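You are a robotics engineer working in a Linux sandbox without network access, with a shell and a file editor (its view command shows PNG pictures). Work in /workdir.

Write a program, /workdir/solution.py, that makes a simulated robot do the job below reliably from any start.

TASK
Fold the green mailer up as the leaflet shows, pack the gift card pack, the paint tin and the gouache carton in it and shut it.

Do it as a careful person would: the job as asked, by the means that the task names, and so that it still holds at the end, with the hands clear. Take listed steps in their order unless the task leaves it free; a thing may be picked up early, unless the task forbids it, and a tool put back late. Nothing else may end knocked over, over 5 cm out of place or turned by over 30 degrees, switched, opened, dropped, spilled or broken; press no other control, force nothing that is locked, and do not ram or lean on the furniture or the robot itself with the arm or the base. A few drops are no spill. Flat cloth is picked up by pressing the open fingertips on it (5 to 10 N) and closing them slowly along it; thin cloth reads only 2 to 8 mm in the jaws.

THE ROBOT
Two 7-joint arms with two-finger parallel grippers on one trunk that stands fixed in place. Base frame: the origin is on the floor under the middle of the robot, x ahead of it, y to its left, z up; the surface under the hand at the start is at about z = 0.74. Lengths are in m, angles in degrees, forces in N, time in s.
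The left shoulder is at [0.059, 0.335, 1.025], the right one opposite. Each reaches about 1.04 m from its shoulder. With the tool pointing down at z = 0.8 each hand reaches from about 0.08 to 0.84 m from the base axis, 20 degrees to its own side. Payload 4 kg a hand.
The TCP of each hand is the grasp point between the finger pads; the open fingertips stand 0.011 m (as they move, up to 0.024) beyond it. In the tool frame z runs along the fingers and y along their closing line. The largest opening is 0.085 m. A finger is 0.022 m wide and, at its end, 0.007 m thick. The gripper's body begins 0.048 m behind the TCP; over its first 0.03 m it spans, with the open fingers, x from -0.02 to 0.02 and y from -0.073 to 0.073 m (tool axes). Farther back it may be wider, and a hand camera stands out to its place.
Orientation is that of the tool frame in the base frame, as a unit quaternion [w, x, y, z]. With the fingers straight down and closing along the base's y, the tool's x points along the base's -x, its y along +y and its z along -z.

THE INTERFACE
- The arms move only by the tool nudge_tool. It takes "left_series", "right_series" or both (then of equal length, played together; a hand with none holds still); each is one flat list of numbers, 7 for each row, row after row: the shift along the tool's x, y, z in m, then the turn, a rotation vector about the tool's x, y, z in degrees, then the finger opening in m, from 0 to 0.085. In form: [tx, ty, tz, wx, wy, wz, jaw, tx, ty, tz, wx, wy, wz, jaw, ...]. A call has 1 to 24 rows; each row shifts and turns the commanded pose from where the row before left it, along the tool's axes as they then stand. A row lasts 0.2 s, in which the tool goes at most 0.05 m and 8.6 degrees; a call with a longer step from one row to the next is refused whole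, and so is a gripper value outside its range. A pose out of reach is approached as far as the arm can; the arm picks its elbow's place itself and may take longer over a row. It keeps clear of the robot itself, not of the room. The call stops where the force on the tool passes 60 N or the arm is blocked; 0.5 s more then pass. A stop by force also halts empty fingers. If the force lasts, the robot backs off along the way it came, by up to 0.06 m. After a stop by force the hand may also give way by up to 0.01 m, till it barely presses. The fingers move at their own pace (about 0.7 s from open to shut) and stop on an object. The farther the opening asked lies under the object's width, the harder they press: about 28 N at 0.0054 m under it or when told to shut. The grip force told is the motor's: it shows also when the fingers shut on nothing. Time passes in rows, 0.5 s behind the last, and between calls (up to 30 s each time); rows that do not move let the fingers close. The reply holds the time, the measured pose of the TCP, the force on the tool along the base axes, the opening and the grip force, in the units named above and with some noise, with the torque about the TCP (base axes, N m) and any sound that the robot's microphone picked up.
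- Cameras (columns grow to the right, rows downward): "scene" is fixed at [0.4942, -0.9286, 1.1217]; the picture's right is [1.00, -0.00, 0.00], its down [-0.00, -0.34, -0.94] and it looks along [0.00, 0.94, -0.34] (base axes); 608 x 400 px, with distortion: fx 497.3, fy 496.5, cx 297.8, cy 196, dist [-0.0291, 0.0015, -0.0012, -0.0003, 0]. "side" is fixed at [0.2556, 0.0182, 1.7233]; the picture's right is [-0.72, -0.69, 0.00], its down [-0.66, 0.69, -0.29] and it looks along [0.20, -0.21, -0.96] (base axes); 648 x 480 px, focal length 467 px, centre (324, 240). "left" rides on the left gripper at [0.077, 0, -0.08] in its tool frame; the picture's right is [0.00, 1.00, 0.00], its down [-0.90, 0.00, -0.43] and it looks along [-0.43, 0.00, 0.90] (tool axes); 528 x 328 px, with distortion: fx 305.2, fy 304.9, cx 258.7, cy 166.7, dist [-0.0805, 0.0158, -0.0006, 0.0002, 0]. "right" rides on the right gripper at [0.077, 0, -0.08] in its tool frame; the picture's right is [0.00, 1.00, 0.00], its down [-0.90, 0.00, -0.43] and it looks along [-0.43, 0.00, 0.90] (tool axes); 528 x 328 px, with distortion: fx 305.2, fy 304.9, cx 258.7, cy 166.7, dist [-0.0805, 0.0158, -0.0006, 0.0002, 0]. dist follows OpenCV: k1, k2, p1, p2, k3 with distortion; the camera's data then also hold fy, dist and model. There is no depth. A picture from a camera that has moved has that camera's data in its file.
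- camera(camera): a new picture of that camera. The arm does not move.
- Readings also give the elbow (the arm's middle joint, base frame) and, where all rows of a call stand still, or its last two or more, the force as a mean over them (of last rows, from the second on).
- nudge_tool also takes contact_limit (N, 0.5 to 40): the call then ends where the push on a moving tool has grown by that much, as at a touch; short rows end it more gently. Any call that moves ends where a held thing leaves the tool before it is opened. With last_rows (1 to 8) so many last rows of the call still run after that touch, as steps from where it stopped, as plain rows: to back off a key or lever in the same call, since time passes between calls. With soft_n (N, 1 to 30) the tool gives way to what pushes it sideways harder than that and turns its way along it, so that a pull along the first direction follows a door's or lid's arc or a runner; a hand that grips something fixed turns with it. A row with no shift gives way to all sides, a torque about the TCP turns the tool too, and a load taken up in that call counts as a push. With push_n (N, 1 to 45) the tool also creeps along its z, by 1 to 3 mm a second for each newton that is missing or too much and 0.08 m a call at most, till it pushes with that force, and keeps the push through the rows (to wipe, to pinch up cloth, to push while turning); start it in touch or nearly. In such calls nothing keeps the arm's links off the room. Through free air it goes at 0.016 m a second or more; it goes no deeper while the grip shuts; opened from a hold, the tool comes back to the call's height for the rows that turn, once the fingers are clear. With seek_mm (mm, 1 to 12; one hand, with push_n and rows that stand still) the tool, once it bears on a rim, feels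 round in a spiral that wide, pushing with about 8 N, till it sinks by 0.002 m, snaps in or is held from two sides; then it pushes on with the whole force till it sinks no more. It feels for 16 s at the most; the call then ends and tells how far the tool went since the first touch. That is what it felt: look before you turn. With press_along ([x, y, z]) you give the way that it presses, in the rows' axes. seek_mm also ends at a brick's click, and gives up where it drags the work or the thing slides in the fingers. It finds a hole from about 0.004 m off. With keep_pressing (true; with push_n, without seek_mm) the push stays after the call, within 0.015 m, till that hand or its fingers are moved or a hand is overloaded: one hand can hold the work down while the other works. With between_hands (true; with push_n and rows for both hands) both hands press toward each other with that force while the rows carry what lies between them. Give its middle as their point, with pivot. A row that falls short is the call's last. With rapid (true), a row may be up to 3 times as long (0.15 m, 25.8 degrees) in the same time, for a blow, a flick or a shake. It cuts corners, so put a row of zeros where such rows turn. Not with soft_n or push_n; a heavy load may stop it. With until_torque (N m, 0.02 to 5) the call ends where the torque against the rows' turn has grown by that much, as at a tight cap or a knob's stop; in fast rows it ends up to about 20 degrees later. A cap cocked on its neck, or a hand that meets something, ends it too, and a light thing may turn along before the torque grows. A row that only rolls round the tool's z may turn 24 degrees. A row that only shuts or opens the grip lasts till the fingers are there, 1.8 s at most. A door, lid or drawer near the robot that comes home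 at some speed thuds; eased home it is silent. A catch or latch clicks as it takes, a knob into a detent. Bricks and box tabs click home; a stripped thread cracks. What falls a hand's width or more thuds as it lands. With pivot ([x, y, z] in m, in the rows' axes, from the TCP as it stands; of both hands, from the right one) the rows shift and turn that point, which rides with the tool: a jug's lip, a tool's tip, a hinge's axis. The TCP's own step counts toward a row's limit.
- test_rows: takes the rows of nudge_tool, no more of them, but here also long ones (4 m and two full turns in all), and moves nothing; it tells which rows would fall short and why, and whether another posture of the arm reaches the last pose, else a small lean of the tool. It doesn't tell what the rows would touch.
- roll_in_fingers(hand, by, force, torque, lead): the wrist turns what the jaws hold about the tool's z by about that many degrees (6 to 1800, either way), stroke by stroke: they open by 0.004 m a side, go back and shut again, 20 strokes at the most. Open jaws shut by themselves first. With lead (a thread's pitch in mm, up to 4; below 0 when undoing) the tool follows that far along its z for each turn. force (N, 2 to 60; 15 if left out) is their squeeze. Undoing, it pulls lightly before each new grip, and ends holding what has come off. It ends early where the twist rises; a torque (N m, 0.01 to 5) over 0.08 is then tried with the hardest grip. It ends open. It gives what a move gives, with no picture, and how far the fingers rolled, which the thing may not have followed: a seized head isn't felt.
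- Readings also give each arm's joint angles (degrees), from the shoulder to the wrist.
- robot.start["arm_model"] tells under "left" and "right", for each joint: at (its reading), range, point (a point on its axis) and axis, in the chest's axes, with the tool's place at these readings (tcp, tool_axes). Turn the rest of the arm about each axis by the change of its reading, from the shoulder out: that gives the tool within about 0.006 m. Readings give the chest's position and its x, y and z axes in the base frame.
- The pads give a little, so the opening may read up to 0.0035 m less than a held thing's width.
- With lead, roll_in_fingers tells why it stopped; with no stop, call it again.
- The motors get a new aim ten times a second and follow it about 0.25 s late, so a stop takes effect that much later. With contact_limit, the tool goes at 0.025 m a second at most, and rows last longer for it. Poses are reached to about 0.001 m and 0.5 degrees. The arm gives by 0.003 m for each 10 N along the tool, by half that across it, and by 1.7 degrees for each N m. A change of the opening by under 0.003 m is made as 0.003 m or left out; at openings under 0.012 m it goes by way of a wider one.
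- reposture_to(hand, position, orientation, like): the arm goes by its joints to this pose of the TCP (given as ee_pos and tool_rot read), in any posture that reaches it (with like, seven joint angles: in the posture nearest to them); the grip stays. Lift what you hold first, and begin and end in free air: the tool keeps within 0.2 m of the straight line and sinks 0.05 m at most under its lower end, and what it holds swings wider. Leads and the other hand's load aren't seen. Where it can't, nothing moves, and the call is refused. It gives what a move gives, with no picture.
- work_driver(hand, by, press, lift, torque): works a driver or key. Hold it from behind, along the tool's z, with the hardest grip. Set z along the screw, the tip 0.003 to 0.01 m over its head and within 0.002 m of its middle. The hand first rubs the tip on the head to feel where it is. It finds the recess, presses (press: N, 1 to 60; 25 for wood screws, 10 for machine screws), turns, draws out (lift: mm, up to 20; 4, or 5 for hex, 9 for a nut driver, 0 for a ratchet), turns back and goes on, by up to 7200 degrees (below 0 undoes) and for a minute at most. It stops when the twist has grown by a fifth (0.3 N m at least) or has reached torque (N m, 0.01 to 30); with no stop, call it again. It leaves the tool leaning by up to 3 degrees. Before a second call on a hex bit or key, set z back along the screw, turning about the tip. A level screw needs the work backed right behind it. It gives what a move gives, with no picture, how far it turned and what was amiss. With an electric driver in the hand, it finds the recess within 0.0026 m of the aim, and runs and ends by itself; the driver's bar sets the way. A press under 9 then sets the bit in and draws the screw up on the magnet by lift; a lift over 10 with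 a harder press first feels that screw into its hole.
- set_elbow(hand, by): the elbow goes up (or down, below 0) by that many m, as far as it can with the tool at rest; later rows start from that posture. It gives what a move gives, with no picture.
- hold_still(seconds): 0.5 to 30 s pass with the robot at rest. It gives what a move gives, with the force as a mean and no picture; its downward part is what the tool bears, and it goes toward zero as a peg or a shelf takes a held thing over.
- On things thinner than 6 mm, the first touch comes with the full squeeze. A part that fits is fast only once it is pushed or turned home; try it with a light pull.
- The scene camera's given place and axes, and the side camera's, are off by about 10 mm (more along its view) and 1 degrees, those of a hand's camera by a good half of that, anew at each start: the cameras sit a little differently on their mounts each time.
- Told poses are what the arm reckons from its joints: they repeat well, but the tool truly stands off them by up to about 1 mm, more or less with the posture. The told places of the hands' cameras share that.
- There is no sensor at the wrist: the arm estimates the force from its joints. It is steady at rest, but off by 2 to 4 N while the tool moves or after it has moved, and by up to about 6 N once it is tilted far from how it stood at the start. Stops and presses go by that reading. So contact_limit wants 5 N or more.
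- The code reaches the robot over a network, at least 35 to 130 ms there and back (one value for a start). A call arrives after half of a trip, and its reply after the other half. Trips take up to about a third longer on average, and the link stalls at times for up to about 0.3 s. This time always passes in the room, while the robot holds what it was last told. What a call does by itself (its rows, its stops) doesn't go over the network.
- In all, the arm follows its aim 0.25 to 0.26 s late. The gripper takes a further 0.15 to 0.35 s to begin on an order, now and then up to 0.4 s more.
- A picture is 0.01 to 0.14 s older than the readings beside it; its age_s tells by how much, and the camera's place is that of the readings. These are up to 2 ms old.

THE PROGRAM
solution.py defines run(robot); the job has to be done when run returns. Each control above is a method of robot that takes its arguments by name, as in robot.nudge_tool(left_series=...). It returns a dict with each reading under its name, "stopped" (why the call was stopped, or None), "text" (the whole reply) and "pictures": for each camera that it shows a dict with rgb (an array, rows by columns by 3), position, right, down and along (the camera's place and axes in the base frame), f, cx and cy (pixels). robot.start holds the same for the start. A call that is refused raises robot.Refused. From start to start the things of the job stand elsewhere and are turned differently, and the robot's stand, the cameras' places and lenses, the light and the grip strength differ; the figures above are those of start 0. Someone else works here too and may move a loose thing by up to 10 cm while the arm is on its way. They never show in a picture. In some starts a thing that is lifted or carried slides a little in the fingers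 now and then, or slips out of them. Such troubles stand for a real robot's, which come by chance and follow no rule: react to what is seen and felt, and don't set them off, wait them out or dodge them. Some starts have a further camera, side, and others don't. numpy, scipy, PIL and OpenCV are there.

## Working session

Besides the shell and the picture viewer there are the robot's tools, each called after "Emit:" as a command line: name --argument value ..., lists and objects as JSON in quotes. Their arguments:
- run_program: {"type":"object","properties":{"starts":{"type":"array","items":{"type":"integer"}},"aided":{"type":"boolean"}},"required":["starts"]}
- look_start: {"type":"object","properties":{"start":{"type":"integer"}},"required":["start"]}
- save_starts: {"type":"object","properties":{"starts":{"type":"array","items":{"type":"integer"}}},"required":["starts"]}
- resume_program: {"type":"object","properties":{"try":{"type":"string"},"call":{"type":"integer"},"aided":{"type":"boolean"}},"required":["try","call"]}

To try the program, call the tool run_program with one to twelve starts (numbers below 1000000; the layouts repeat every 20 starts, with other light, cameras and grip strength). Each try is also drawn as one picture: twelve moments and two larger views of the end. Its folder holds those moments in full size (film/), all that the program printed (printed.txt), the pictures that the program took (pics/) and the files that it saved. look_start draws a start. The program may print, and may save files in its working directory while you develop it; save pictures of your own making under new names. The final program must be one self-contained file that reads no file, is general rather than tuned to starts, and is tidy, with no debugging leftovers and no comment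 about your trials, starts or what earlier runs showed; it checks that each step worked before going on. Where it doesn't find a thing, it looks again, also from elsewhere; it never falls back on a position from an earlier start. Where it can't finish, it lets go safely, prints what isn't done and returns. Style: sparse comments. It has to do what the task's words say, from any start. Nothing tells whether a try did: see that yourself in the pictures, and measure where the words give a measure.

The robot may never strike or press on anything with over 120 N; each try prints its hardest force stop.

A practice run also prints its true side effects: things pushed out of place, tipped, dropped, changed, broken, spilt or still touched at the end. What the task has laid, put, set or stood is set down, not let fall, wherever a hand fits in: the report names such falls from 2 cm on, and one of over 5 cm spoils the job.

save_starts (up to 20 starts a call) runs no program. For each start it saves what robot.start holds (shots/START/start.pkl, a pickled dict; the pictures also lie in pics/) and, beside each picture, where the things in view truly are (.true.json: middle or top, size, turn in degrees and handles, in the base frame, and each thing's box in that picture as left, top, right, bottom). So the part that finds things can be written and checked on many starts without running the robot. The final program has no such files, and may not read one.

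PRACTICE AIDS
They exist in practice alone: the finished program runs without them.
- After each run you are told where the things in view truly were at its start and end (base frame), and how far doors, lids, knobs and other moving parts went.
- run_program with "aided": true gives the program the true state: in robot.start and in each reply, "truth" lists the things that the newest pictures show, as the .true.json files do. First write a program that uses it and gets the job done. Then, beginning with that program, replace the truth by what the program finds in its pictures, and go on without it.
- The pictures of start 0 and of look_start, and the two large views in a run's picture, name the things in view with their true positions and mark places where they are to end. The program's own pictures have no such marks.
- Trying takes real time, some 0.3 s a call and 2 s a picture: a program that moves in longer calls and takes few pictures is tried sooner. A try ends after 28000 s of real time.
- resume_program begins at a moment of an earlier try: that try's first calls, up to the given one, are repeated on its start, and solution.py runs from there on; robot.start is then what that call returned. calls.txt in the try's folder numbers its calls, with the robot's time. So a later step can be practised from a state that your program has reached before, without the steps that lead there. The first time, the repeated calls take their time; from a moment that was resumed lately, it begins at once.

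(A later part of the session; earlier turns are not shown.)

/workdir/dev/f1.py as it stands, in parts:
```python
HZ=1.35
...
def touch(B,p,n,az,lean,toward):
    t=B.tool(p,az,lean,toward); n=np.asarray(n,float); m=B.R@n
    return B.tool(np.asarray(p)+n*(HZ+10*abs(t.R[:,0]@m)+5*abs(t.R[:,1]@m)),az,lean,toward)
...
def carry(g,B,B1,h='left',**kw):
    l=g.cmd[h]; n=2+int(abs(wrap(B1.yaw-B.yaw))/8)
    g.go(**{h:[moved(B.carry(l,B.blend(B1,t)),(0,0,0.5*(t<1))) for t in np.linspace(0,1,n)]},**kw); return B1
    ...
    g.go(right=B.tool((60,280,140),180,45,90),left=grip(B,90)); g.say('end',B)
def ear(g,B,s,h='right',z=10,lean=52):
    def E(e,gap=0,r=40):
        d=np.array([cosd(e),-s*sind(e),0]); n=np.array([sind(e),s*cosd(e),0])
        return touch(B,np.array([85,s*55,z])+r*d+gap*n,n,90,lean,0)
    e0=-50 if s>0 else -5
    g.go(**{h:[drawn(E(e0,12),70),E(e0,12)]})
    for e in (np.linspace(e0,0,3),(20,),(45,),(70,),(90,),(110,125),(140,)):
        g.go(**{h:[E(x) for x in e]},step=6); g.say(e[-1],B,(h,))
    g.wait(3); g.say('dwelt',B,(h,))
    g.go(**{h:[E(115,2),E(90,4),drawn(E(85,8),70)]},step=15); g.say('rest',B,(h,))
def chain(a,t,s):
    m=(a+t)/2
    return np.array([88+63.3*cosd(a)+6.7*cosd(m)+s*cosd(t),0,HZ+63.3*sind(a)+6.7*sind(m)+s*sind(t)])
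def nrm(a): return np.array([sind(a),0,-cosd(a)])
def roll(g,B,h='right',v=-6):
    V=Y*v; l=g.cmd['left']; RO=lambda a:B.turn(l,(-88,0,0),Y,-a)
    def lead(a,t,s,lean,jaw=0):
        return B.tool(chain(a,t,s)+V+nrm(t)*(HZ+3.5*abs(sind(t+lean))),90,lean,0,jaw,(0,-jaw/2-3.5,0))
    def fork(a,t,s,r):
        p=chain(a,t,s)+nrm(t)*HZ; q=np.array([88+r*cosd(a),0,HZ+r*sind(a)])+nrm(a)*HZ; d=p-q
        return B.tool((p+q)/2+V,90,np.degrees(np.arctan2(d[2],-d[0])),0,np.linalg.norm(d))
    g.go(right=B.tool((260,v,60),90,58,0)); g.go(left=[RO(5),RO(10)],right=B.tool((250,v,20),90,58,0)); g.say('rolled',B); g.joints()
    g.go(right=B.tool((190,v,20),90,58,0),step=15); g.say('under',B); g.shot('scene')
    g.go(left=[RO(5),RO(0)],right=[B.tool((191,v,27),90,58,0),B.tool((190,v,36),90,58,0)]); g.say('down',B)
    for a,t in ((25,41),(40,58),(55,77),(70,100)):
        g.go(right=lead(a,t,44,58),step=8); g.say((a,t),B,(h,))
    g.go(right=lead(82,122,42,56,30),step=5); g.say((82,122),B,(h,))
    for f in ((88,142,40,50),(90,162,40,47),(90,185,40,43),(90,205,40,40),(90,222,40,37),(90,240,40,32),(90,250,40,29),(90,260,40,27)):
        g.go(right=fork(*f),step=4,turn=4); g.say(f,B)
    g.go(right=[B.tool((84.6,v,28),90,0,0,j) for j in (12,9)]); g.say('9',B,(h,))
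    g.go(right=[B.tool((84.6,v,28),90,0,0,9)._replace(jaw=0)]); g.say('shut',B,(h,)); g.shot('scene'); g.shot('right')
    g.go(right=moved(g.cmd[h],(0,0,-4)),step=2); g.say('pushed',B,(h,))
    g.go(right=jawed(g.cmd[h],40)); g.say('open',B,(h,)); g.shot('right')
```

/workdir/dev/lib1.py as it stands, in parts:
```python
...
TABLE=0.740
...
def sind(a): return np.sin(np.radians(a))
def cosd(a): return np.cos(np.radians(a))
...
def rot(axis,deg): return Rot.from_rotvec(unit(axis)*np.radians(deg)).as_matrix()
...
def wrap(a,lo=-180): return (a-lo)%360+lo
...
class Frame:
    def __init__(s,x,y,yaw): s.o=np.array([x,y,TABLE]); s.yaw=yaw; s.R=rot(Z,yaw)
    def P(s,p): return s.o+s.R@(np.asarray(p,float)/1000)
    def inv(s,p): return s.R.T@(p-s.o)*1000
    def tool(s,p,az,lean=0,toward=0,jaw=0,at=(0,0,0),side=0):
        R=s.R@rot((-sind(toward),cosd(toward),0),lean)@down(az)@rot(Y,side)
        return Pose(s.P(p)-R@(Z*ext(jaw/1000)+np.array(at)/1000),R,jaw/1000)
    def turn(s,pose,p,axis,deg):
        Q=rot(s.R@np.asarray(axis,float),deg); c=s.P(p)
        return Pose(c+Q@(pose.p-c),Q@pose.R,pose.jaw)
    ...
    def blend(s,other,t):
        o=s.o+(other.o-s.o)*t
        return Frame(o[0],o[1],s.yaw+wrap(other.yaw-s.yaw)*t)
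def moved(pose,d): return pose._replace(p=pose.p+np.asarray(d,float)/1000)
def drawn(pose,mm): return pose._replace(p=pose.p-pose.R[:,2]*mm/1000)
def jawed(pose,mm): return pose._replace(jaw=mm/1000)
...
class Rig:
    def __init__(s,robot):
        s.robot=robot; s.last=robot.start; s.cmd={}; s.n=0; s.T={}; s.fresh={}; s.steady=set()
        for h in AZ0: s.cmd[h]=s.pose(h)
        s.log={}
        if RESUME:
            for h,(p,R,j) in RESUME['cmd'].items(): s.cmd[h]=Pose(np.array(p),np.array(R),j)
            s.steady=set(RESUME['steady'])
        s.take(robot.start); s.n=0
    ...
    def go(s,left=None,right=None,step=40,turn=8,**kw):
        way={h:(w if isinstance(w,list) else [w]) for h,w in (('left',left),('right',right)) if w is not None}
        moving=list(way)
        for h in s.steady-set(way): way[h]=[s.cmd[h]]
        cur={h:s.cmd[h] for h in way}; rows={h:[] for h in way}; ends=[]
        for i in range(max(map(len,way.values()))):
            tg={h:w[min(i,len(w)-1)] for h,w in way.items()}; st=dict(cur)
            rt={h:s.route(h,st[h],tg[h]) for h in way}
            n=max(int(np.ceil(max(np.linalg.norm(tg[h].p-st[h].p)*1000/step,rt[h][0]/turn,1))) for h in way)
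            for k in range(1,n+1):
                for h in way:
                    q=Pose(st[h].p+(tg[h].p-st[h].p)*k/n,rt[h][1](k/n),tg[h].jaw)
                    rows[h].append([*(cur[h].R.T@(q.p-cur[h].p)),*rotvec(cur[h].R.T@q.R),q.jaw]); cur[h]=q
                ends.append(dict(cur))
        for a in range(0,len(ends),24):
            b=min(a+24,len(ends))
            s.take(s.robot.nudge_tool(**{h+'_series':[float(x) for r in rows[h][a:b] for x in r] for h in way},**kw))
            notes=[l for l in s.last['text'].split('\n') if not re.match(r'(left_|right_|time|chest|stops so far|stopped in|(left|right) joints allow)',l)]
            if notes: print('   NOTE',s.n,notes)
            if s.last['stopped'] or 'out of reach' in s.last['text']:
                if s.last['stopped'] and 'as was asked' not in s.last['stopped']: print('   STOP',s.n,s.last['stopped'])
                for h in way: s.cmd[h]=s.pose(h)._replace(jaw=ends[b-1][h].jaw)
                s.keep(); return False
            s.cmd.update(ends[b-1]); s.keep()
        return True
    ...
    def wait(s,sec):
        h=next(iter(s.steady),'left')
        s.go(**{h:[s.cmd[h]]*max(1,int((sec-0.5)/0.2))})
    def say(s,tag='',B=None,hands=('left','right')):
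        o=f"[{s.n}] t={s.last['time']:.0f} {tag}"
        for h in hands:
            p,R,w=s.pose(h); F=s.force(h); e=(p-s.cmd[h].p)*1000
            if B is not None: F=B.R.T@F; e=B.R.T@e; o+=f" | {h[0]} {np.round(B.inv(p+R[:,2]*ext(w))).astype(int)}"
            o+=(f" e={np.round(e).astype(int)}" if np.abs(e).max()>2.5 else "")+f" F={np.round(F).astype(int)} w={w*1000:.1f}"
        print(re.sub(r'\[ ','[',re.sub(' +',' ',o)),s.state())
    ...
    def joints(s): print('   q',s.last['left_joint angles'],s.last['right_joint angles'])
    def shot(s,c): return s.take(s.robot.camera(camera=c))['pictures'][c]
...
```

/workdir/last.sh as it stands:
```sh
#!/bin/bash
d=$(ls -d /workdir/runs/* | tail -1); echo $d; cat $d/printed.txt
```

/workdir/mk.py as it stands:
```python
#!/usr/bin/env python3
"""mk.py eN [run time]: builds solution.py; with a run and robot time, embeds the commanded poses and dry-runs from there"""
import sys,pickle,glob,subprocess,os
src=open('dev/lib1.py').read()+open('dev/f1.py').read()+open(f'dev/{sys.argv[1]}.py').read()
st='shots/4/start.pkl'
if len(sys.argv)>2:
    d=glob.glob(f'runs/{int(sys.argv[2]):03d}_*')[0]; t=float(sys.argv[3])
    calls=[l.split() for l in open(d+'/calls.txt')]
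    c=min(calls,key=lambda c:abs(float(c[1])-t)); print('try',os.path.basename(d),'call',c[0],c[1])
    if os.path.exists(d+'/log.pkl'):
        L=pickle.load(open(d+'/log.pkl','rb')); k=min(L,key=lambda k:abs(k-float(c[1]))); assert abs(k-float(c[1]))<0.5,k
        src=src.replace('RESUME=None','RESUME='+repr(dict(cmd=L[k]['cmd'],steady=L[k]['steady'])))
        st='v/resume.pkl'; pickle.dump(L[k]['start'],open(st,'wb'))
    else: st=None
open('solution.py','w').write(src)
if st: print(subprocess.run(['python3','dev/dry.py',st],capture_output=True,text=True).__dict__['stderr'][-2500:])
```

```bash
cd /workdir && python3 - <<'E'
s=open('dev/lib1.py').read()
s=s.replace('''    def __init__(s,x,y,yaw): s.o=np.array([x,y,TABLE]); s.yaw=yaw; s.R=rot(Z,yaw)
''','''    def __init__(s,x,y,yaw,m=1): s.o=np.array([x,y,TABLE]); s.yaw=yaw; s.m=m; s.R=rot(Z,yaw)*[m,1,1]
    def side(s,m): return Frame(*s.o[:2],s.yaw,m)
''')
s=s.replace("np.array(at)/1000),R,jaw/1000)","np.array(at)/1000),R*[1,s.m,1],jaw/1000)")
s=s.replace("Q=rot(s.R@np.asarray(axis,float),deg); c=s.P(p)","Q=s.R@rot(axis,deg)@s.R.T; c=s.P(p)")
s=s.replace("s.yaw+wrap(other.yaw-s.yaw)*t)","s.yaw+wrap(other.yaw-s.yaw)*t,s.m)")
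s=s.replace("            if notes: print('   NOTE',s.n,notes)\n","            if notes: print('   NOTE',s.n,notes)\n            s.clicks+=s.last['text'].count('click')\n")
s=s.replace("s.log={}","s.log={}; s.clicks=0")
open('dev/lib1.py','w').write(s)
s=open('dev/f1.py').read()
a=s.index("def ear("); b=s.index("def chain(")
s=s[:a]+'''def hands(B): return ('right','left')[::B.m]
def ear(g,B,s,z=10,lean=52,top=155):
    h=hands(B)[0]
    def E(e,gap=0,r=40):
        d=np.array([cosd(e),-s*sind(e),0]); n=np.array([sind(e),s*cosd(e),0])
        return touch(B,np.array([85,s*55,z])+r*d+gap*n,n,90,lean,0)
    e0=-55 if s>0 else -5
    g.go(**{h:[drawn(E(e0,12),70),E(e0,12)]})
    g.go(**{h:[E(x) for x in np.linspace(e0,top,12)]},step=10); g.say(top,B,(h,))
    g.wait(3); g.say('dwelt',B,(h,))
    g.go(**{h:[E(135,1),E(115,2),E(95,4),drawn(E(85,8),70)]},step=15); g.say('rest',B,(h,))
'''+s[b:]
a=s.index("def roll(")
s=s[:a]+'''def roll(g,B,v=-6):
    h,k=hands(B); V=Y*v; l=g.cmd[k]
    RO=lambda t:B.turn(l,(-88,0,0),Y,-10*t) if B.m>0 else moved(l,(0,0,32*t))
    def lead(a,t,s,lean,jaw=0):
        return B.tool(chain(a,t,s)+V+nrm(t)*(HZ+3.5*abs(sind(t+lean))),90,lean,0,jaw,(0,-jaw/2-3.5,0))
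    def fork(a,t,s,r):
        p=chain(a,t,s)+nrm(t)*HZ; q=np.array([88+r*cosd(a),0,HZ+r*sind(a)])+nrm(a)*HZ; d=p-q
        return B.tool((p+q)/2+V,90,np.degrees(np.arctan2(d[2],-d[0])),0,np.linalg.norm(d))
    g.go(**{h:B.tool((250,v,60),90,58,0)}); g.go(**{k:[RO(.5),RO(1)],h:B.tool((245,v,20),90,58,0)}); g.say('rolled',B); g.joints()
    g.go(**{h:B.tool((190,v,20),90,58,0)},step=15); g.say('under',B)
    g.go(**{k:[RO(.5),RO(0)],h:[B.tool((191,v,27),90,58,0),B.tool((190,v,36),90,58,0)]}); g.say('down',B)
    g.go(**{h:[lead(a,t,44,58) for a,t in ((25,41),(40,58),(55,77),(70,100))]},step=10); g.say('lead',B,(h,))
    g.go(**{h:lead(82,122,42,56,30)},step=5); g.say((82,122),B,(h,))
    for f in ((88,142,40,50),(90,162,40,47),(90,185,40,43),(90,205,40,40),(90,222,40,37),(90,240,40,32),(90,250,40,29)):
        g.go(**{h:fork(*f)},step=4,turn=4); g.say(f,B)
    T=lambda u,z:B.tool((u,v,z),90,4,180,24,(0,-12,0))
    for u,z in ((74,27),(80,24),(90,22),(91,14),(91,5)):
        g.go(**{h:T(u,z)},step=2); g.say((u,z),B,(h,))
    g.go(**{h:[T(74,7),B.tool((84.6,v,30),90,0,0,30)]},step=8); g.say('off',B,(h,))
    g.go(**{h:[B.tool((84.6,v,85),90,0,0,30),B.tool((83,0,78),90,0,0,0)]}); g.say('above',B,(h,))
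    for z in (63,55):
        g.go(**{h:B.tool((83,0,z),90,0,0,0)},step=2); g.say(z,B,(h,))
    g.go(**{h:B.tool((83,0,80),90,0,0,0)}); g.say('off',B,(h,))
def clamp(g,B):
    h,k=hands(B); C=lambda z,j:B.tool((84.6,0,z),90,0,0,j)
    g.go(**{h:[C(80,30),C(80,30),C(34,30)]},step=15); g.go(**{h:[C(34,14),jawed(C(34,9),0)]}); g.say('clamp',B); g.steady={h}
    g.go(**{k:[jawed(g.cmd[k],20)]*2}); g.go(**{k:drawn(g.cmd[k],60)}); g.say('handed',B)
'''
open('dev/f1.py','w').write(s)
E
cat > dev/e14.py <<'E'
def run(robot):
    g=Rig(robot); B=Frame(0.42,-0.212,-90)
    clamp(g,B)
    B=carry(g,B,Frame(0.40,-0.30,-90),'right'); M=B.side(-1); g.say('carried',B)
    g.go(left=M.tool((170,0,130),90,45,0)); g.joints()
    ear(g,M,1,25,45,140); ear(g,M,-1,25,45,140); g.shot('scene')
    roll(g,M); g.shot('scene')
E
./mk.py e14 32 172
```

```text
try 032_start4 call 103 172.0
```

Emit:
resume_program --try "032_start4" --call 103 --aided true

```text
start 4: the program ran to its end; ended at 244 s after 39 calls; force stops 0; side effects: mailer right side is still touched; mailer right inner is still touched; mailer left inner is still touched; picture: runs/033_start4/film.png
truly, at the start (base frame, m): green mailer middle [0.453, -0.18, 0.741], turned -98.0 degrees; gift card pack middle [0.484, 0.228, 0.752], turned -92.0 degrees; green mailer inside top [0.457, -0.181, 0.743], turned -98.0 degrees; paint tin middle [0.394, 0.227, 0.752], turned -87.0 degrees; gouache carton middle [0.567, 0.228, 0.753], turned -88.0 degrees; green mailer back wall middle [0.538, -0.192, 0.741], turned to -0.0 degrees (shut 90.0, open 0.0); green mailer left back ear middle [0.551, -0.084, 0.741], turned to 0.0 degrees (shut 90.0, open 0.0); goods tray middle [0.479, 0.228, 0.745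], turned -90.0 degrees; green mailer left outer wall middle [0.469, -0.061, 0.741], turned to -0.0 degrees (shut 90.0, open 0.0); green mailer lid middle [0.621, -0.203, 0.741], turned to -0.0 degrees (shut 90.0, open 0.0); green mailer left lid wing middle [0.635, -0.104, 0.741], turned to 0.0 degrees (shut 90.0, open 0.0); green mailer left wall top middle [0.474, -0.027, 0.741], turned to 0.0 degrees (shut 90.0, open 0.0); green mailer right back ear middle [0.522, -0.299, 0.741], turned to 0.0 degrees (shut 90.0, open 0.0); green mailer front wall middle [0.369, -0.169, 0.741], turned to 0.0 degrees (shut 90.0, open 0.0); green mailer left inner wall middle [0.479, 0.007, 0.741], turned to 0.0 degrees (shut 90.0, open 0.0); green mailer left front ear middle [0.385, -0.061, 0.741], turned to -0.0 degrees (shut 90.0, open 0.0)
truly, at the end (base frame, m): green mailer middle [0.4, -0.3, 0.742], turned -90.0 degrees; gift card pack middle [0.484, 0.228, 0.752], turned -92.0 degrees; green mailer inside top [0.404, -0.3, 0.743], turned -90.0 degrees; paint tin middle [0.394, 0.227, 0.752], turned -87.0 degrees; gouache carton middle [0.567, 0.228, 0.753], turned -88.0 degrees; green mailer right wall top middle [0.399, -0.385, 0.805], turned to 91.4 degrees (shut 90.0, open 0.0); green mailer right inner wall middle [0.399, -0.381, 0.773], turned to 89.1 degrees (shut 90.0, open 0.0); green mailer right outer wall middle [0.399, -0.388, 0.773], turned to 89.8 degrees (shut 90.0, open 0.0); green mailer right back ear middle [0.43, -0.385, 0.772], turned to 89.5 degrees (shut 90.0, open 0.0); green mailer left inner wall middle [0.4, -0.2, 0.809], turned to 41.1 degrees (shut 90.0, open 0.0); green mailer left wall top middle [0.4, -0.171, 0.792], turned to 64.3 degrees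 (shut 90.0, open 0.0); green mailer left front ear middle [0.369, -0.212, 0.772], turned to 85.0 degrees (shut 90.0, open 0.0); green mailer left back ear middle [0.431, -0.213, 0.772], turned to 84.9 degrees (shut 90.0, open 0.0); green mailer left outer wall middle [0.4, -0.19, 0.765], turned to 48.8 degrees (shut 90.0, open 0.0); green mailer left lid wing middle [0.489, -0.201, 0.846], turned to -22.8 degrees (shut 90.0, open 0.0); green mailer right lid wing middle [0.48, -0.4, 0.851], turned to 0.2 degrees (shut 90.0, open 0.0)
truly, parts that move: green mailer back wall turns from 90 (shut) to 0 (open) degrees: -0 at the start, -0 to 91.2 on the way, 88.5 at the end; green mailer left back ear turns from 90 (shut) to 0 (open) degrees: 0 at the start, -41.5 to 141.2 on the way, 84.9 at the end; green mailer left outer wall turns from 90 (shut) to 0 (open) degrees: -0 at the start, -20.2 to 90.4 on the way, 48.8 at the end; green mailer lid turns from 90 (shut) to 0 (open) degrees: -0 at the start, -29.7 to -0 on the way, -27 at the end; green mailer left lid wing turns from 90 (shut) to 0 (open) degrees: 0 at the start, -37 to 0.1 on the way, -22.8 at the end; green mailer left wall top turns from 90 (shut) to 0 (open) degrees: 0 at the start, 0 to 99.1 on the way, 64.3 at the end; green mailer right back ear turns from 90 (shut) to 0 (open) degrees: 0 at the start, 0 to 89.9 on the way, 89.5 at the end; green mailer front wall turns from 90 (shut) to 0 (open) degrees: 0 at the start, 0 to 89.9 on the way, 88.6 at the end
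[-84 2 34] F=[0 1 0] w=9.7 [0.4, -0.3, 0.742] -90 0 fw=89 lbe=90 lfe=90 liw=36 llw=-23 low=90 lwt=55 rbe=90 riw=89 row=90 rwt=92
[25] t=224 (90, 205, 40, 40) | l [68 -7 48] F=[-1 0 2] w=45.5 | r [-84 2 34] F=[0 2 2] w=9.7 [0.4, -0.3, 0.742] -90 0 bw=88 fw=89 lbe=90 lfe=90 liw=35 low=90 lwt=74 rbe=90 riw=89 row=90 rwt=92
[26] t=225 (90, 222, 40, 37) | l [71 -7 40] F=[1 0 4] w=36.3 | r [-85 2 34] F=[1 1 2] w=9.7 [0.4, -0.3, 0.742] -90 0 bw=88 fw=89 lbe=90 lfe=90 liw=34 low=90 lwt=94 rbe=90 riw=89 row=90 rwt=92
[27] t=227 (90, 240, 40, 32) | l [76 -7 33] F=[-1 0 3] w=29.7 | r [-85 1 34] F=[-1 3 0] w=9.7 [0.4, -0.3, 0.742] -90 0 bw=88 fw=89 lbe=90 lfe=90 liw=48 low=90 lwt=99 rbe=90 riw=89 row=90 rwt=91
[28] t=228 (90, 250, 40, 29) | l [79 -6 30] F=[0 0 3] w=23.9 | r [-85 1 34] F=[-2 1 1] w=9.7 [0.4, -0.301, 0.742] -90 0 bw=88 fw=89 lbe=90 lfe=90 liw=59 low=90 lwt=99 rbe=90 riw=89 row=90 rwt=91
[29] t=230 (74, 27) | l [83 -7 29] F=[-6 1 3] w=23.7 [0.399, -0.297, 0.742] -90 0 bw=88 fw=89 lbe=90 lfe=90 liw=61 low=90 lwt=99 rbe=90 riw=89 row=90 rwt=91
[30] t=231 (80, 24) | l [86 -7 29] e=[-6 -2 4] F=[-9 1 4] w=23.9 [0.399, -0.296, 0.742] -90 0 bw=88 fw=89 lbe=89 lfe=89 liw=64 low=89 lwt=98 rbe=90 riw=89 row=90 rwt=91
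[31] t=233 (90, 22) | l [90 -8 29] e=[-11 -3 6] F=[-17 1 4] w=25.3 [0.398, -0.293, 0.742] -90 0 fw=89 lbe=89 lfe=89 liw=64 low=89 lwt=97 rbe=90 riw=89 row=90 rwt=91
[32] t=234 (91, 14) | l [90 -8 28] e=[-12 -3 13] F=[-16 -1 14] w=25.3 [0.398, -0.293, 0.741] -90 0 fw=89 lbe=89 lfe=89 liw=64 low=89 lwt=97 rbe=90 riw=89 row=90 rwt=91
[33] t=236 (91, 5) | l [88 -8 22] e=[-14 -2 16] F=[-15 -1 16] w=25.5 [0.398, -0.293, 0.741] -90 0 fw=89 lbe=89 lfe=89 liw=64 low=89 lwt=97 rbe=90 riw=89 row=90 rwt=91
[34] t=238 off | l [85 -7 30] F=[-3 0 -1] w=30.4 [0.4, -0.299, 0.742] -90 0 bw=88 fw=89 lbe=89 lfe=89 liw=67 low=89 lwt=92 rbe=90 riw=89 row=90 rwt=92
[35] t=239 above | l [83 -1 78] F=[-1 0 1] w=0.0 [0.4, -0.3, 0.742] -90 0 bw=88 lbe=85 lfe=85 liw=41 llw=-23 low=52 lwt=64 rbe=90 riw=89 row=90 rwt=91
[36] t=242 63 | l [83 -1 66] e=[0 -1 3] F=[-1 -1 4] w=0.0 [0.4, -0.3, 0.742] -90 0 bw=88 lbe=85 lfe=85 liw=46 llw=-23 low=48 lwt=73 rbe=90 riw=89 row=90 rwt=91
[37] t=243 55 | l [82 0 65] e=[-1 0 10] F=[2 -3 15] w=0.0 [0.4, -0.3, 0.741] -90 0 bw=88 lbe=86 lfe=86 liw=48 llw=-23 low=49 lwt=70 rbe=90 riw=89 row=90 rwt=91
[38] t=244 off | l [83 0 80] F=[-1 0 -1] w=0.0 [0.4, -0.3, 0.742] -90 0 bw=88 lbe=85 lfe=85 liw=41 llw=-23 low=49 lwt=64 rbe=90 riw=89 row=90 rwt=91
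```

```bash
cd /workdir && ./last.sh | cut -c1-240 | head -32
```

```text
/workdir/runs/033_start4
[2] t=175 clamp | l [-64 -54 37] F=[1 0 -1] w=2.8 | r [84 1 34] F=[0 0 1] w=9.7 [0.42, -0.212, 0.742] -90 0 bw=88 fw=90 lwt=1 l=-30 rbe=90 riw=88 row=90 rwt=93
[4] t=178 handed | l [-64 -54 97] F=[1 0 0] w=20.0 | r [84 1 34] F=[-1 -2 1] w=9.7 [0.42, -0.212, 0.742] -90 0 bw=88 fw=90 l=-30 rbe=90 riw=88 row=90 rwt=93
[5] t=179 carried | l [-152 -34 97] F=[1 0 0] w=20.0 | r [84 2 34] F=[-1 1 0] w=9.7 [0.4, -0.3, 0.742] -90 0 bw=88 fw=90 lwt=1 l=-30 rbe=90 riw=88 row=90 rwt=93
   q [1.2, 45.8, -49.0, 111.9, -30.6, 8.2, -2.4] [-3.2, 29.6, 8.1, 124.6, -9.2, 26.3, 18.5]
[8] t=190 140 | l [62 20 24] F=[-1 1 -2] w=0.0 [0.4, -0.3, 0.742] -90 0 bw=91 lbe=141 llw=-23 lwt=1 rbe=90 riw=88 row=90 rwt=93
[9] t=193 dwelt | l [62 20 24] F=[-1 1 -2] w=0.0 [0.4, -0.3, 0.742] -90 0 bw=91 lbe=141 llw=-23 lwt=1 rbe=90 riw=88 row=90 rwt=93
[10] t=195 rest | l [152 16 74] F=[-3 1 -2] w=0.0 [0.399, -0.3, 0.742] -90 0 bw=91 lbe=79 llw=-23 lwt=1 rbe=90 riw=88 row=90 rwt=93
[12] t=202 140 | l [62 -21 25] F=[-1 3 -1] w=0.0 [0.399, -0.3, 0.742] -90 0 bw=91 fw=90 lbe=79 lfe=141 lwt=1 rbe=90 riw=88 row=90 rwt=93
[13] t=206 dwelt | l [62 -21 25] F=[-1 3 -1] w=0.0 [0.399, -0.3, 0.742] -90 0 bw=91 fw=90 lbe=79 lfe=141 lwt=1 rbe=90 riw=88 row=90 rwt=93
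[14] t=208 rest | l [153 -17 74] F=[-3 2 -3] w=0.0 [0.399, -0.3, 0.742] -90 0 bw=91 fw=90 lfe=80 lwt=1 rbe=90 riw=88 row=90 rwt=93
[17] t=210 rolled | l [246 -6 20] F=[-3 2 -2] w=0.0 | r [-84 1 65] F=[1 2 0] w=9.7 [0.399, -0.3, 0.773] -90 0 bw=91 fw=90 lwt=1 l=-27 rbe=90 riw=88 row=90 rwt=93
   q [-22.8, 81.7, -59.3, 122.4, -5.9, -8.8, 10.9] [-1.8, 25.0, 9.7, 123.2, -7.6, 32.3, 16.8]
[18] t=212 under | l [196 -5 22] e=[6 1 2] F=[12 1 4] w=0.0 | r [-91 2 66] e=[-6 2 0] F=[-12 -1 1] w=9.9 [0.4, -0.308, 0.77] -90 3 bw=91 fw=90 liw=34 low=-20 lwt=23 l=-27 rbe=90 riw=89 row=90 rwt=91
[19] t=213 down | l [193 -5 38] e=[3 1 2] F=[3 3 2] w=0.0 | r [-89 2 35] e=[-4 2 1] F=[-8 -1 2] w=9.7 [0.4, -0.305, 0.742] -90 0 bw=91 fw=90 lfe=80 liw=33 lwt=18 l=-27 rbe=90 riw=89 row=90 rwt=91
[20] t=216 lead | l [108 -7 108] F=[-1 2 -2] w=0.0 [0.4, -0.3, 0.742] -90 0 bw=88 fw=89 lfe=86 liw=30 llw=-23 low=59 lwt=20 rbe=90 riw=89 row=90 rwt=92
[21] t=218 (82, 122) | l [86 -7 92] F=[-1 2 -2] w=29.9 [0.4, -0.3, 0.742] -90 0 bw=88 lbe=88 lfe=89 liw=25 llw=-23 low=81 lwt=17 rbe=90 riw=89 row=90 rwt=92
[22] t=220 (88, 142, 40, 50) | l [75 -7 74] F=[-1 2 -2] w=57.3 | r [-85 1 34] F=[-2 -1 2] w=9.7 [0.4, -0.3, 0.742] -90 0 bw=88 lbe=90 lfe=90 liw=28 llw=-23 low=90 lwt=20 rbe=90 riw=89 row=90 rwt=92
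[23] t=221 (90, 162, 40, 47) | l [69 -6 67] F=[-1 1 1] w=57.3 | r [-85 2 34] F=[-1 0 0] w=9.7 [0.4, -0.3, 0.742] -90 0 bw=88 lbe=90 lfe=90 liw=34 llw=-23 low=90 lwt=34 rbe=90 riw=89 row=90 rwt=92
[24] t=223 (90, 185, 40, 43) | l [67 -7 56] F=[0 1 1] w=51.5 | r [-84 2 34] F=[0 1 0] w=9.7 [0.4, -0.3, 0.742] -90 0 fw=89 lbe=90 lfe=90 liw=36 llw=-23 low=90 lwt=55 rbe=90 riw=89 row=90 rwt=92
[25] t=224 (90, 205, 40, 40) | l [68 -7 48] F=[-1 0 2] w=45.5 | r [-84 2 34] F=[0 2 2] w=9.7 [0.4, -0.3, 0.742] -90 0 bw=88 fw=89 lbe=90 lfe=90 liw=35 low=90 lwt=74 rbe=90 riw=89 row=90 rwt=92
[26] t=225 (90, 222, 40, 37) | l [71 -7 40] F=[1 0 4] w=36.3 | r [-85 2 34] F=[1 1 2] w=9.7 [0.4, -0.3, 0.742] -90 0 bw=88 fw=89 lbe=90 lfe=90 liw=34 low=90 lwt=94 rbe=90 riw=89 row=90 rwt=92
[27] t=227 (90, 240, 40, 32) | l [76 -7 33] F=[-1 0 3] w=29.7 | r [-85 1 34] F=[-1 3 0] w=9.7 [0.4, -0.3, 0.742] -90 0 bw=88 fw=89 lbe=90 lfe=90 liw=48 low=90 lwt=99 rbe=90 riw=89 row=90 rwt=91
[28] t=228 (90, 250, 40, 29) | l [79 -6 30] F=[0 0 3] w=23.9 | r [-85 1 34] F=[-2 1 1] w=9.7 [0.4, -0.301, 0.742] -90 0 bw=88 fw=89 lbe=90 lfe=90 liw=59 low=90 lwt=99 rbe=90 riw=89 row=90 rwt=91
[29] t=230 (74, 27) | l [83 -7 29] F=[-6 1 3] w=23.7 [0.399, -0.297, 0.742] -90 0 bw=88 fw=89 lbe=90 lfe=90 liw=61 low=90 lwt=99 rbe=90 riw=89 row=90 rwt=91
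[30] t=231 (80, 24) | l [86 -7 29] e=[-6 -2 4] F=[-9 1 4] w=23.9 [0.399, -0.296, 0.742] -90 0 bw=88 fw=89 lbe=89 lfe=89 liw=64 low=89 lwt=98 rbe=90 riw=89 row=90 rwt=91
[31] t=233 (90, 22) | l [90 -8 29] e=[-11 -3 6] F=[-17 1 4] w=25.3 [0.398, -0.293, 0.742] -90 0 fw=89 lbe=89 lfe=89 liw=64 low=89 lwt=97 rbe=90 riw=89 row=90 rwt=91
[32] t=234 (91, 14) | l [90 -8 28] e=[-12 -3 13] F=[-16 -1 14] w=25.3 [0.398, -0.293, 0.741] -90 0 fw=89 lbe=89 lfe=89 liw=64 low=89 lwt=97 rbe=90 riw=89 row=90 rwt=91
[33] t=236 (91, 5) | l [88 -8 22] e=[-14 -2 16] F=[-15 -1 16] w=25.5 [0.398, -0.293, 0.741] -90 0 fw=89 lbe=89 lfe=89 liw=64 low=89 lwt=97 rbe=90 riw=89 row=90 rwt=91
[34] t=238 off | l [85 -7 30] F=[-3 0 -1] w=30.4 [0.4, -0.299, 0.742] -90 0 bw=88 fw=89 lbe=89 lfe=89 liw=67 low=89 lwt=92 rbe=90 riw=89 row=90 rwt=92
[35] t=239 above | l [83 -1 78] F=[-1 0 1] w=0.0 [0.4, -0.3, 0.742] -90 0 bw=88 lbe=85 lfe=85 liw=41 llw=-23 low=52 lwt=64 rbe=90 riw=89 row=90 rwt=91
[36] t=242 63 | l [83 -1 66] e=[0 -1 3] F=[-1 -1 4] w=0.0 [0.4, -0.3, 0.742] -90 0 bw=88 lbe=85 lfe=85 liw=46 llw=-23 low=48 lwt=73 rbe=90 riw=89 row=90 rwt=91
```

View /workdir/runs/033_start4/film.png

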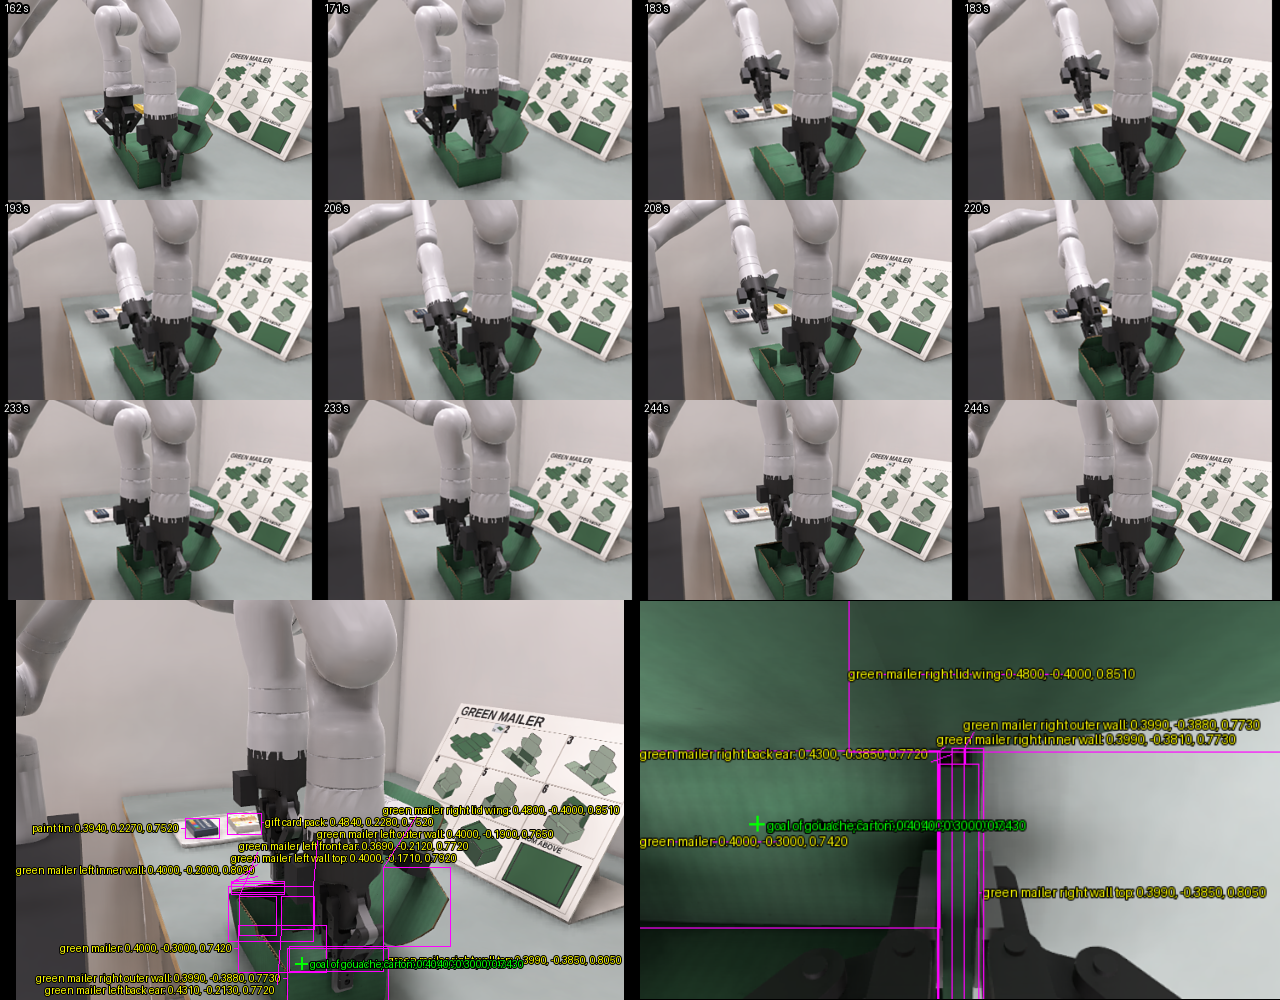

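```bash
cd /workdir && python3 - <<'E'
s=open('dev/f1.py').read()
s=s.replace("RO=lambda t:B.turn(l,(-88,0,0),Y,-10*t) if B.m>0 else moved(l,(0,0,32*t))","RO=lambda t:B.turn(l,(-88,0,0),Y,-11*t)")
s=s.replace("(90,240,40,32),(90,250,40,29))","(90,240,40,32))")
s=s.replace("((74,27),(80,24),(90,22),(91,14),(91,5))","((67,28.5),(72,30.5),(77,32),(83,33),(90,33),(91,24),(91,14))")
s=s.replace("[T(74,7),","[T(74,16),")
open('dev/f1.py','w').write(s)
E
cat > dev/e14.py <<'E'
def run(robot):
    g=Rig(robot); B=Frame(0.40,-0.30,-90); M=B.side(-1)
    roll(g,M); g.shot('scene')
E
./mk.py e14 33 208
```

```text
try 033_start4 call 118 208.0
```

Emit:
resume_program --try "033_start4" --call 118 --aided true

```text
start 4: the program ran to its end; ended at 247 s after 25 calls; force stops 0; side effects: mailer right side is still touched; mailer right inner is still touched; mailer left inner is still touched; picture: runs/034_start4/film.png
truly, at the start (base frame, m): green mailer middle [0.453, -0.18, 0.741], turned -98.0 degrees; gift card pack middle [0.484, 0.228, 0.752], turned -92.0 degrees; green mailer inside top [0.457, -0.181, 0.743], turned -98.0 degrees; paint tin middle [0.394, 0.227, 0.752], turned -87.0 degrees; gouache carton middle [0.567, 0.228, 0.753], turned -88.0 degrees; green mailer back wall middle [0.538, -0.192, 0.741], turned to -0.0 degrees (shut 90.0, open 0.0); green mailer left back ear middle [0.551, -0.084, 0.741], turned to 0.0 degrees (shut 90.0, open 0.0); goods tray middle [0.479, 0.228, 0.745], turned -90.0 degrees; green mailer left outer wall middle [0.469, -0.061, 0.741], turned to -0.0 degrees (shut 90.0, open 0.0); green mailer lid middle [0.621, -0.203, 0.741], turned to -0.0 degrees (shut 90.0, open 0.0); green mailer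 left lid wing middle [0.635, -0.104, 0.741], turned to 0.0 degrees (shut 90.0, open 0.0); green mailer left wall top middle [0.474, -0.027, 0.741], turned to 0.0 degrees (shut 90.0, open 0.0); green mailer right back ear middle [0.522, -0.299, 0.741], turned to 0.0 degrees (shut 90.0, open 0.0); green mailer front wall middle [0.369, -0.169, 0.741], turned to 0.0 degrees (shut 90.0, open 0.0); green mailer left inner wall middle [0.479, 0.007, 0.741], turned to 0.0 degrees (shut 90.0, open 0.0); green mailer left front ear middle [0.385, -0.061, 0.741], turned to -0.0 degrees (shut 90.0, open 0.0)
truly, at the end (base frame, m): green mailer middle [0.399, -0.297, 0.742], turned -90.0 degrees; gift card pack middle [0.484, 0.228, 0.752], turned -92.0 degrees; green mailer inside top [0.403, -0.297, 0.743], turned -90.0 degrees; paint tin middle [0.394, 0.227, 0.752], turned -87.0 degrees; gouache carton middle [0.567, 0.228, 0.753], turned -88.0 degrees; green mailer right wall top middle [0.399, -0.382, 0.805], turned to 92.1 degrees (shut 90.0, open 0.0); green mailer right inner wall middle [0.399, -0.379, 0.773], turned to 88.3 degrees (shut 90.0, open 0.0); green mailer right outer wall middle [0.399, -0.385, 0.773], turned to 89.6 degrees (shut 90.0, open 0.0); green mailer right back ear middle [0.43, -0.382, 0.772], turned to 89.5 degrees (shut 90.0, open 0.0); green mailer left inner wall middle [0.4, -0.199, 0.809], turned to 39.5 degrees (shut 90.0, open 0.0); green mailer left wall top middle [0.4, -0.169, 0.793], turned to 65.1 degrees (shut 90.0, open 0.0); green mailer left back ear middle [0.431, -0.21, 0.772], turned to 85.2 degrees (shut 90.0, open 0.0); green mailer left front ear middle [0.369, -0.21, 0.772], turned to 85.3 degrees (shut 90.0, open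 0.0); green mailer left outer wall middle [0.4, -0.188, 0.766], turned to 50.1 degrees (shut 90.0, open 0.0); green mailer left lid wing middle [0.488, -0.199, 0.846], turned to -22.8 degrees (shut 90.0, open 0.0); green mailer right lid wing middle [0.48, -0.397, 0.851], turned to 0.2 degrees (shut 90.0, open 0.0)
truly, parts that move: green mailer back wall turns from 90 (shut) to 0 (open) degrees: -0 at the start, -0 to 91.2 on the way, 88.6 at the end; green mailer left back ear turns from 90 (shut) to 0 (open) degrees: 0 at the start, -41.5 to 141.2 on the way, 85.2 at the end; green mailer left outer wall turns from 90 (shut) to 0 (open) degrees: -0 at the start, -0.1 to 90.4 on the way, 50.1 at the end; green mailer lid turns from 90 (shut) to 0 (open) degrees: -0 at the start, -29.7 to -0 on the way, -26.9 at the end; green mailer left lid wing turns from 90 (shut) to 0 (open) degrees: 0 at the start, -37 to 0.1 on the way, -22.8 at the end; green mailer left wall top turns from 90 (shut) to 0 (open) degrees: 0 at the start, 0 to 99.4 on the way, 65.1 at the end; green mailer right back ear turns from 90 (shut) to 0 (open) degrees: 0 at the start, 0 to 89.9 on the way, 89.5 at the end; green mailer front wall turns from 90 (shut) to 0 (open) degrees: 0 at the start, 0 to 89.9 on the way, 88.7 at the end
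| l [71 -7 42] F=[1 0 5] w=36.8 | r [-85 1 34] F=[0 0 0] w=9.7 [0.4, -0.3, 0.742] -90 0 bw=89 fw=89 lbe=90 lfe=90 liw=26 low=90 lwt=99 rbe=90 riw=88 row=90 rwt=92
[12] t=227 (90, 240, 40, 32) | l [76 -6 34] F=[-1 1 3] w=29.9 | r [-84 1 34] F=[0 1 1] w=9.7 [0.4, -0.3, 0.742] -90 0 bw=89 fw=89 lbe=90 lfe=90 liw=46 low=90 lwt=99 rbe=90 riw=88 row=90 rwt=92
   STOP 13 stopped in row 3 (left hand): the held thing left the tool; the commanded pose is now the measured one
[13] t=229 (67, 28.5) | l [79 -7 29] F=[-1 -1 2] w=24.8 [0.4, -0.3, 0.742] -90 0 bw=89 fw=89 lbe=90 lfe=90 liw=59 low=90 lwt=99 rbe=90 riw=88 row=90 rwt=92
[14] t=230 (72, 30.5) | l [82 -7 31] F=[-5 0 0] w=23.2 [0.4, -0.298, 0.743] -90 1 bw=89 fw=89 lbe=89 lfe=89 liw=62 low=89 lwt=98 rbe=90 riw=88 row=90 rwt=92
   STOP 15 stopped in row 3 (left hand): the held thing left the tool; the commanded pose is now the measured one
[15] t=232 (77, 32) | l [85 -7 33] F=[-2 1 -1] w=22.1 [0.399, -0.296, 0.742] -90 1 bw=89 fw=89 lbe=89 lfe=89 liw=63 low=89 lwt=98 rbe=90 riw=88 row=90 rwt=92
[16] t=234 (83, 33) | l [90 -7 36] e=[-5 -2 2] F=[-8 0 -1] w=23.9 [0.399, -0.293, 0.743] -90 1 fw=89 lbe=89 lfe=89 liw=63 low=89 lwt=98 rbe=90 riw=88 row=90 rwt=92
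[17] t=235 (90, 33) | l [93 -8 37] e=[-8 -2 3] F=[-15 0 -2] w=24.8 [0.398, -0.29, 0.744] -90 1 fw=89 lbe=89 lfe=89 liw=63 low=89 lwt=98 rbe=90 riw=88 row=90 rwt=92
[18] t=236 (91, 24) | l [93 -8 32] e=[-9 -2 8] F=[-13 -2 5] w=24.8 [0.399, -0.29, 0.742] -90 0 fw=89 lbe=89 lfe=89 liw=64 low=89 lwt=98 rbe=90 riw=88 row=90 rwt=92
[19] t=238 (91, 14) | l [92 -7 28] e=[-11 -1 13] F=[-14 -2 13] w=24.8 [0.399, -0.291, 0.741] -90 0 fw=89 lbe=89 lfe=89 liw=64 low=89 lwt=98 rbe=90 riw=88 row=90 rwt=92
[20] t=240 off | l [85 -6 30] F=[-4 -1 0] w=29.9 [0.399, -0.296, 0.742] -90 0 bw=89 fw=89 lbe=89 lfe=89 liw=58 low=89 lwt=96 rbe=90 riw=88 row=90 rwt=92
[21] t=242 above | l [83 0 79] F=[-2 0 0] w=0.0 [0.399, -0.297, 0.742] -90 0 bw=89 lbe=86 lfe=86 liw=39 llw=-23 low=52 lwt=65 rbe=90 riw=88 row=90 rwt=92
[22] t=244 63 | l [83 0 66] e=[0 0 3] F=[-1 0 4] w=0.0 [0.399, -0.297, 0.742] -90 0 bw=89 lbe=85 lfe=85 liw=44 llw=-23 low=50 lwt=74 rbe=90 riw=88 row=90 rwt=92
[23] t=245 55 | l [82 0 66] e=[-1 0 11] F=[2 -1 15] w=0.0 [0.399, -0.297, 0.742] -90 0 bw=89 lbe=86 lfe=86 liw=49 llw=-23 low=50 lwt=70 rbe=90 riw=88 row=90 rwt=92
[24] t=247 off | l [82 1 82] F=[-1 -1 0] w=0.0 [0.399, -0.297, 0.742] -90 0 bw=89 lbe=85 lfe=85 liw=40 llw=-23 low=50 lwt=65 rbe=90 riw=88 row=90 rwt=92
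```

```bash
cd /workdir && ./last.sh | sed -e 's/rbe=90//; s/riw=8. row=90 rwt=9.//' | cut -c1-200
```

```text
/workdir/runs/034_start4
[2] t=210 rolled | l [246 -6 20] F=[-3 2 -2] w=0.0 | r [-91 1 34] F=[1 2 0] w=9.7 [0.4, -0.302, 0.758] -90 11 bw=91 fw=90 lwt=1 l=-27  
   q [-22.9, 82.0, -59.3, 122.1, -5.9, -8.3, 10.9] [-22.5, 31.9, -3.0, 121.5, -17.0, 31.5, 34.5]
[3] t=212 under | l [190 -6 19] F=[-2 1 -2] w=0.0 | r [-91 1 34] F=[1 -2 2] w=9.7 [0.4, -0.302, 0.758] -90 11 bw=91 fw=90 lwt=1 l=-27  
[4] t=213 down | l [191 -6 35] F=[-2 2 -4] w=0.0 | r [-84 1 34] F=[-1 1 2] w=9.7 [0.4, -0.299, 0.744] -90 1 bw=90 fw=90 lfe=80 liw=8 low=16 lwt=9 l=-27  
[5] t=216 lead | l [108 -7 108] F=[-1 2 -3] w=0.0 [0.4, -0.3, 0.742] -90 0 bw=88 lbe=88 lfe=88 liw=6 llw=-23 low=76 lwt=7  
[6] t=218 (82, 122) | l [86 -7 92] F=[0 2 -2] w=29.9 [0.4, -0.3, 0.742] -90 0 bw=88 lbe=90 lfe=90 liw=9 llw=-23 low=90 lwt=10  
[7] t=220 (88, 142, 40, 50) | l [75 -7 74] F=[-1 2 -1] w=57.3 | r [-85 1 34] F=[-2 -1 1] w=9.7 [0.399, -0.3, 0.742] -90 0 bw=88 lbe=90 lfe=90 liw=14 llw=-23 low=90 lwt=32  
[8] t=221 (90, 162, 40, 47) | l [69 -7 67] F=[-1 0 1] w=57.3 | r [-85 1 34] F=[-1 1 2] w=9.7 [0.4, -0.3, 0.742] -90 0 bw=89 lbe=90 lfe=90 liw=12 llw=-23 low=90 lwt=53  
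[9] t=223 (90, 185, 40, 43) | l [67 -6 56] F=[-1 2 1] w=52.4 | r [-84 1 34] F=[0 0 4] w=9.7 [0.4, -0.3, 0.742] -90 0 fw=89 lbe=90 lfe=90 liw=11 llw=-23 low=90 lwt=77  
[10] t=224 (90, 205, 40, 40) | l [68 -7 47] F=[-1 1 2] w=45.5 | r [-84 1 34] F=[1 1 2] w=9.7 [0.4, -0.3, 0.742] -90 0 bw=89 fw=89 lbe=90 lfe=90 liw=10 low=90 lwt=96  
[11] t=225 (90, 222, 40, 37) | l [71 -7 42] F=[1 0 5] w=36.8 | r [-85 1 34] F=[0 0 0] w=9.7 [0.4, -0.3, 0.742] -90 0 bw=89 fw=89 lbe=90 lfe=90 liw=26 low=90 lwt=99  
[12] t=227 (90, 240, 40, 32) | l [76 -6 34] F=[-1 1 3] w=29.9 | r [-84 1 34] F=[0 1 1] w=9.7 [0.4, -0.3, 0.742] -90 0 bw=89 fw=89 lbe=90 lfe=90 liw=46 low=90 lwt=99  
   STOP 13 stopped in row 3 (left hand): the held thing left the tool; the commanded pose is now the measured one
[13] t=229 (67, 28.5) | l [79 -7 29] F=[-1 -1 2] w=24.8 [0.4, -0.3, 0.742] -90 0 bw=89 fw=89 lbe=90 lfe=90 liw=59 low=90 lwt=99  
[14] t=230 (72, 30.5) | l [82 -7 31] F=[-5 0 0] w=23.2 [0.4, -0.298, 0.743] -90 1 bw=89 fw=89 lbe=89 lfe=89 liw=62 low=89 lwt=98  
   STOP 15 stopped in row 3 (left hand): the held thing left the tool; the commanded pose is now the measured one
[15] t=232 (77, 32) | l [85 -7 33] F=[-2 1 -1] w=22.1 [0.399, -0.296, 0.742] -90 1 bw=89 fw=89 lbe=89 lfe=89 liw=63 low=89 lwt=98  
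[16] t=234 (83, 33) | l [90 -7 36] e=[-5 -2 2] F=[-8 0 -1] w=23.9 [0.399, -0.293, 0.743] -90 1 fw=89 lbe=89 lfe=89 liw=63 low=89 lwt=98  
[17] t=235 (90, 33) | l [93 -8 37] e=[-8 -2 3] F=[-15 0 -2] w=24.8 [0.398, -0.29, 0.744] -90 1 fw=89 lbe=89 lfe=89 liw=63 low=89 lwt=98  
[18] t=236 (91, 24) | l [93 -8 32] e=[-9 -2 8] F=[-13 -2 5] w=24.8 [0.399, -0.29, 0.742] -90 0 fw=89 lbe=89 lfe=89 liw=64 low=89 lwt=98  
[19] t=238 (91, 14) | l [92 -7 28] e=[-11 -1 13] F=[-14 -2 13] w=24.8 [0.399, -0.291, 0.741] -90 0 fw=89 lbe=89 lfe=89 liw=64 low=89 lwt=98  
[20] t=240 off | l [85 -6 30] F=[-4 -1 0] w=29.9 [0.399, -0.296, 0.742] -90 0 bw=89 fw=89 lbe=89 lfe=89 liw=58 low=89 lwt=96  
[21] t=242 above | l [83 0 79] F=[-2 0 0] w=0.0 [0.399, -0.297, 0.742] -90 0 bw=89 lbe=86 lfe=86 liw=39 llw=-23 low=52 lwt=65  
[22] t=244 63 | l [83 0 66] e=[0 0 3] F=[-1 0 4] w=0.0 [0.399, -0.297, 0.742] -90 0 bw=89 lbe=85 lfe=85 liw=44 llw=-23 low=50 lwt=74  
[23] t=245 55 | l [82 0 66] e=[-1 0 11] F=[2 -1 15] w=0.0 [0.399, -0.297, 0.742] -90 0 bw=89 lbe=86 lfe=86 liw=49 llw=-23 low=50 lwt=70  
[24] t=247 off | l [82 1 82] F=[-1 -1 0] w=0.0 [0.399, -0.297, 0.742] -90 0 bw=89 lbe=85 lfe=85 liw=40 llw=-23 low=50 lwt=65  
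```

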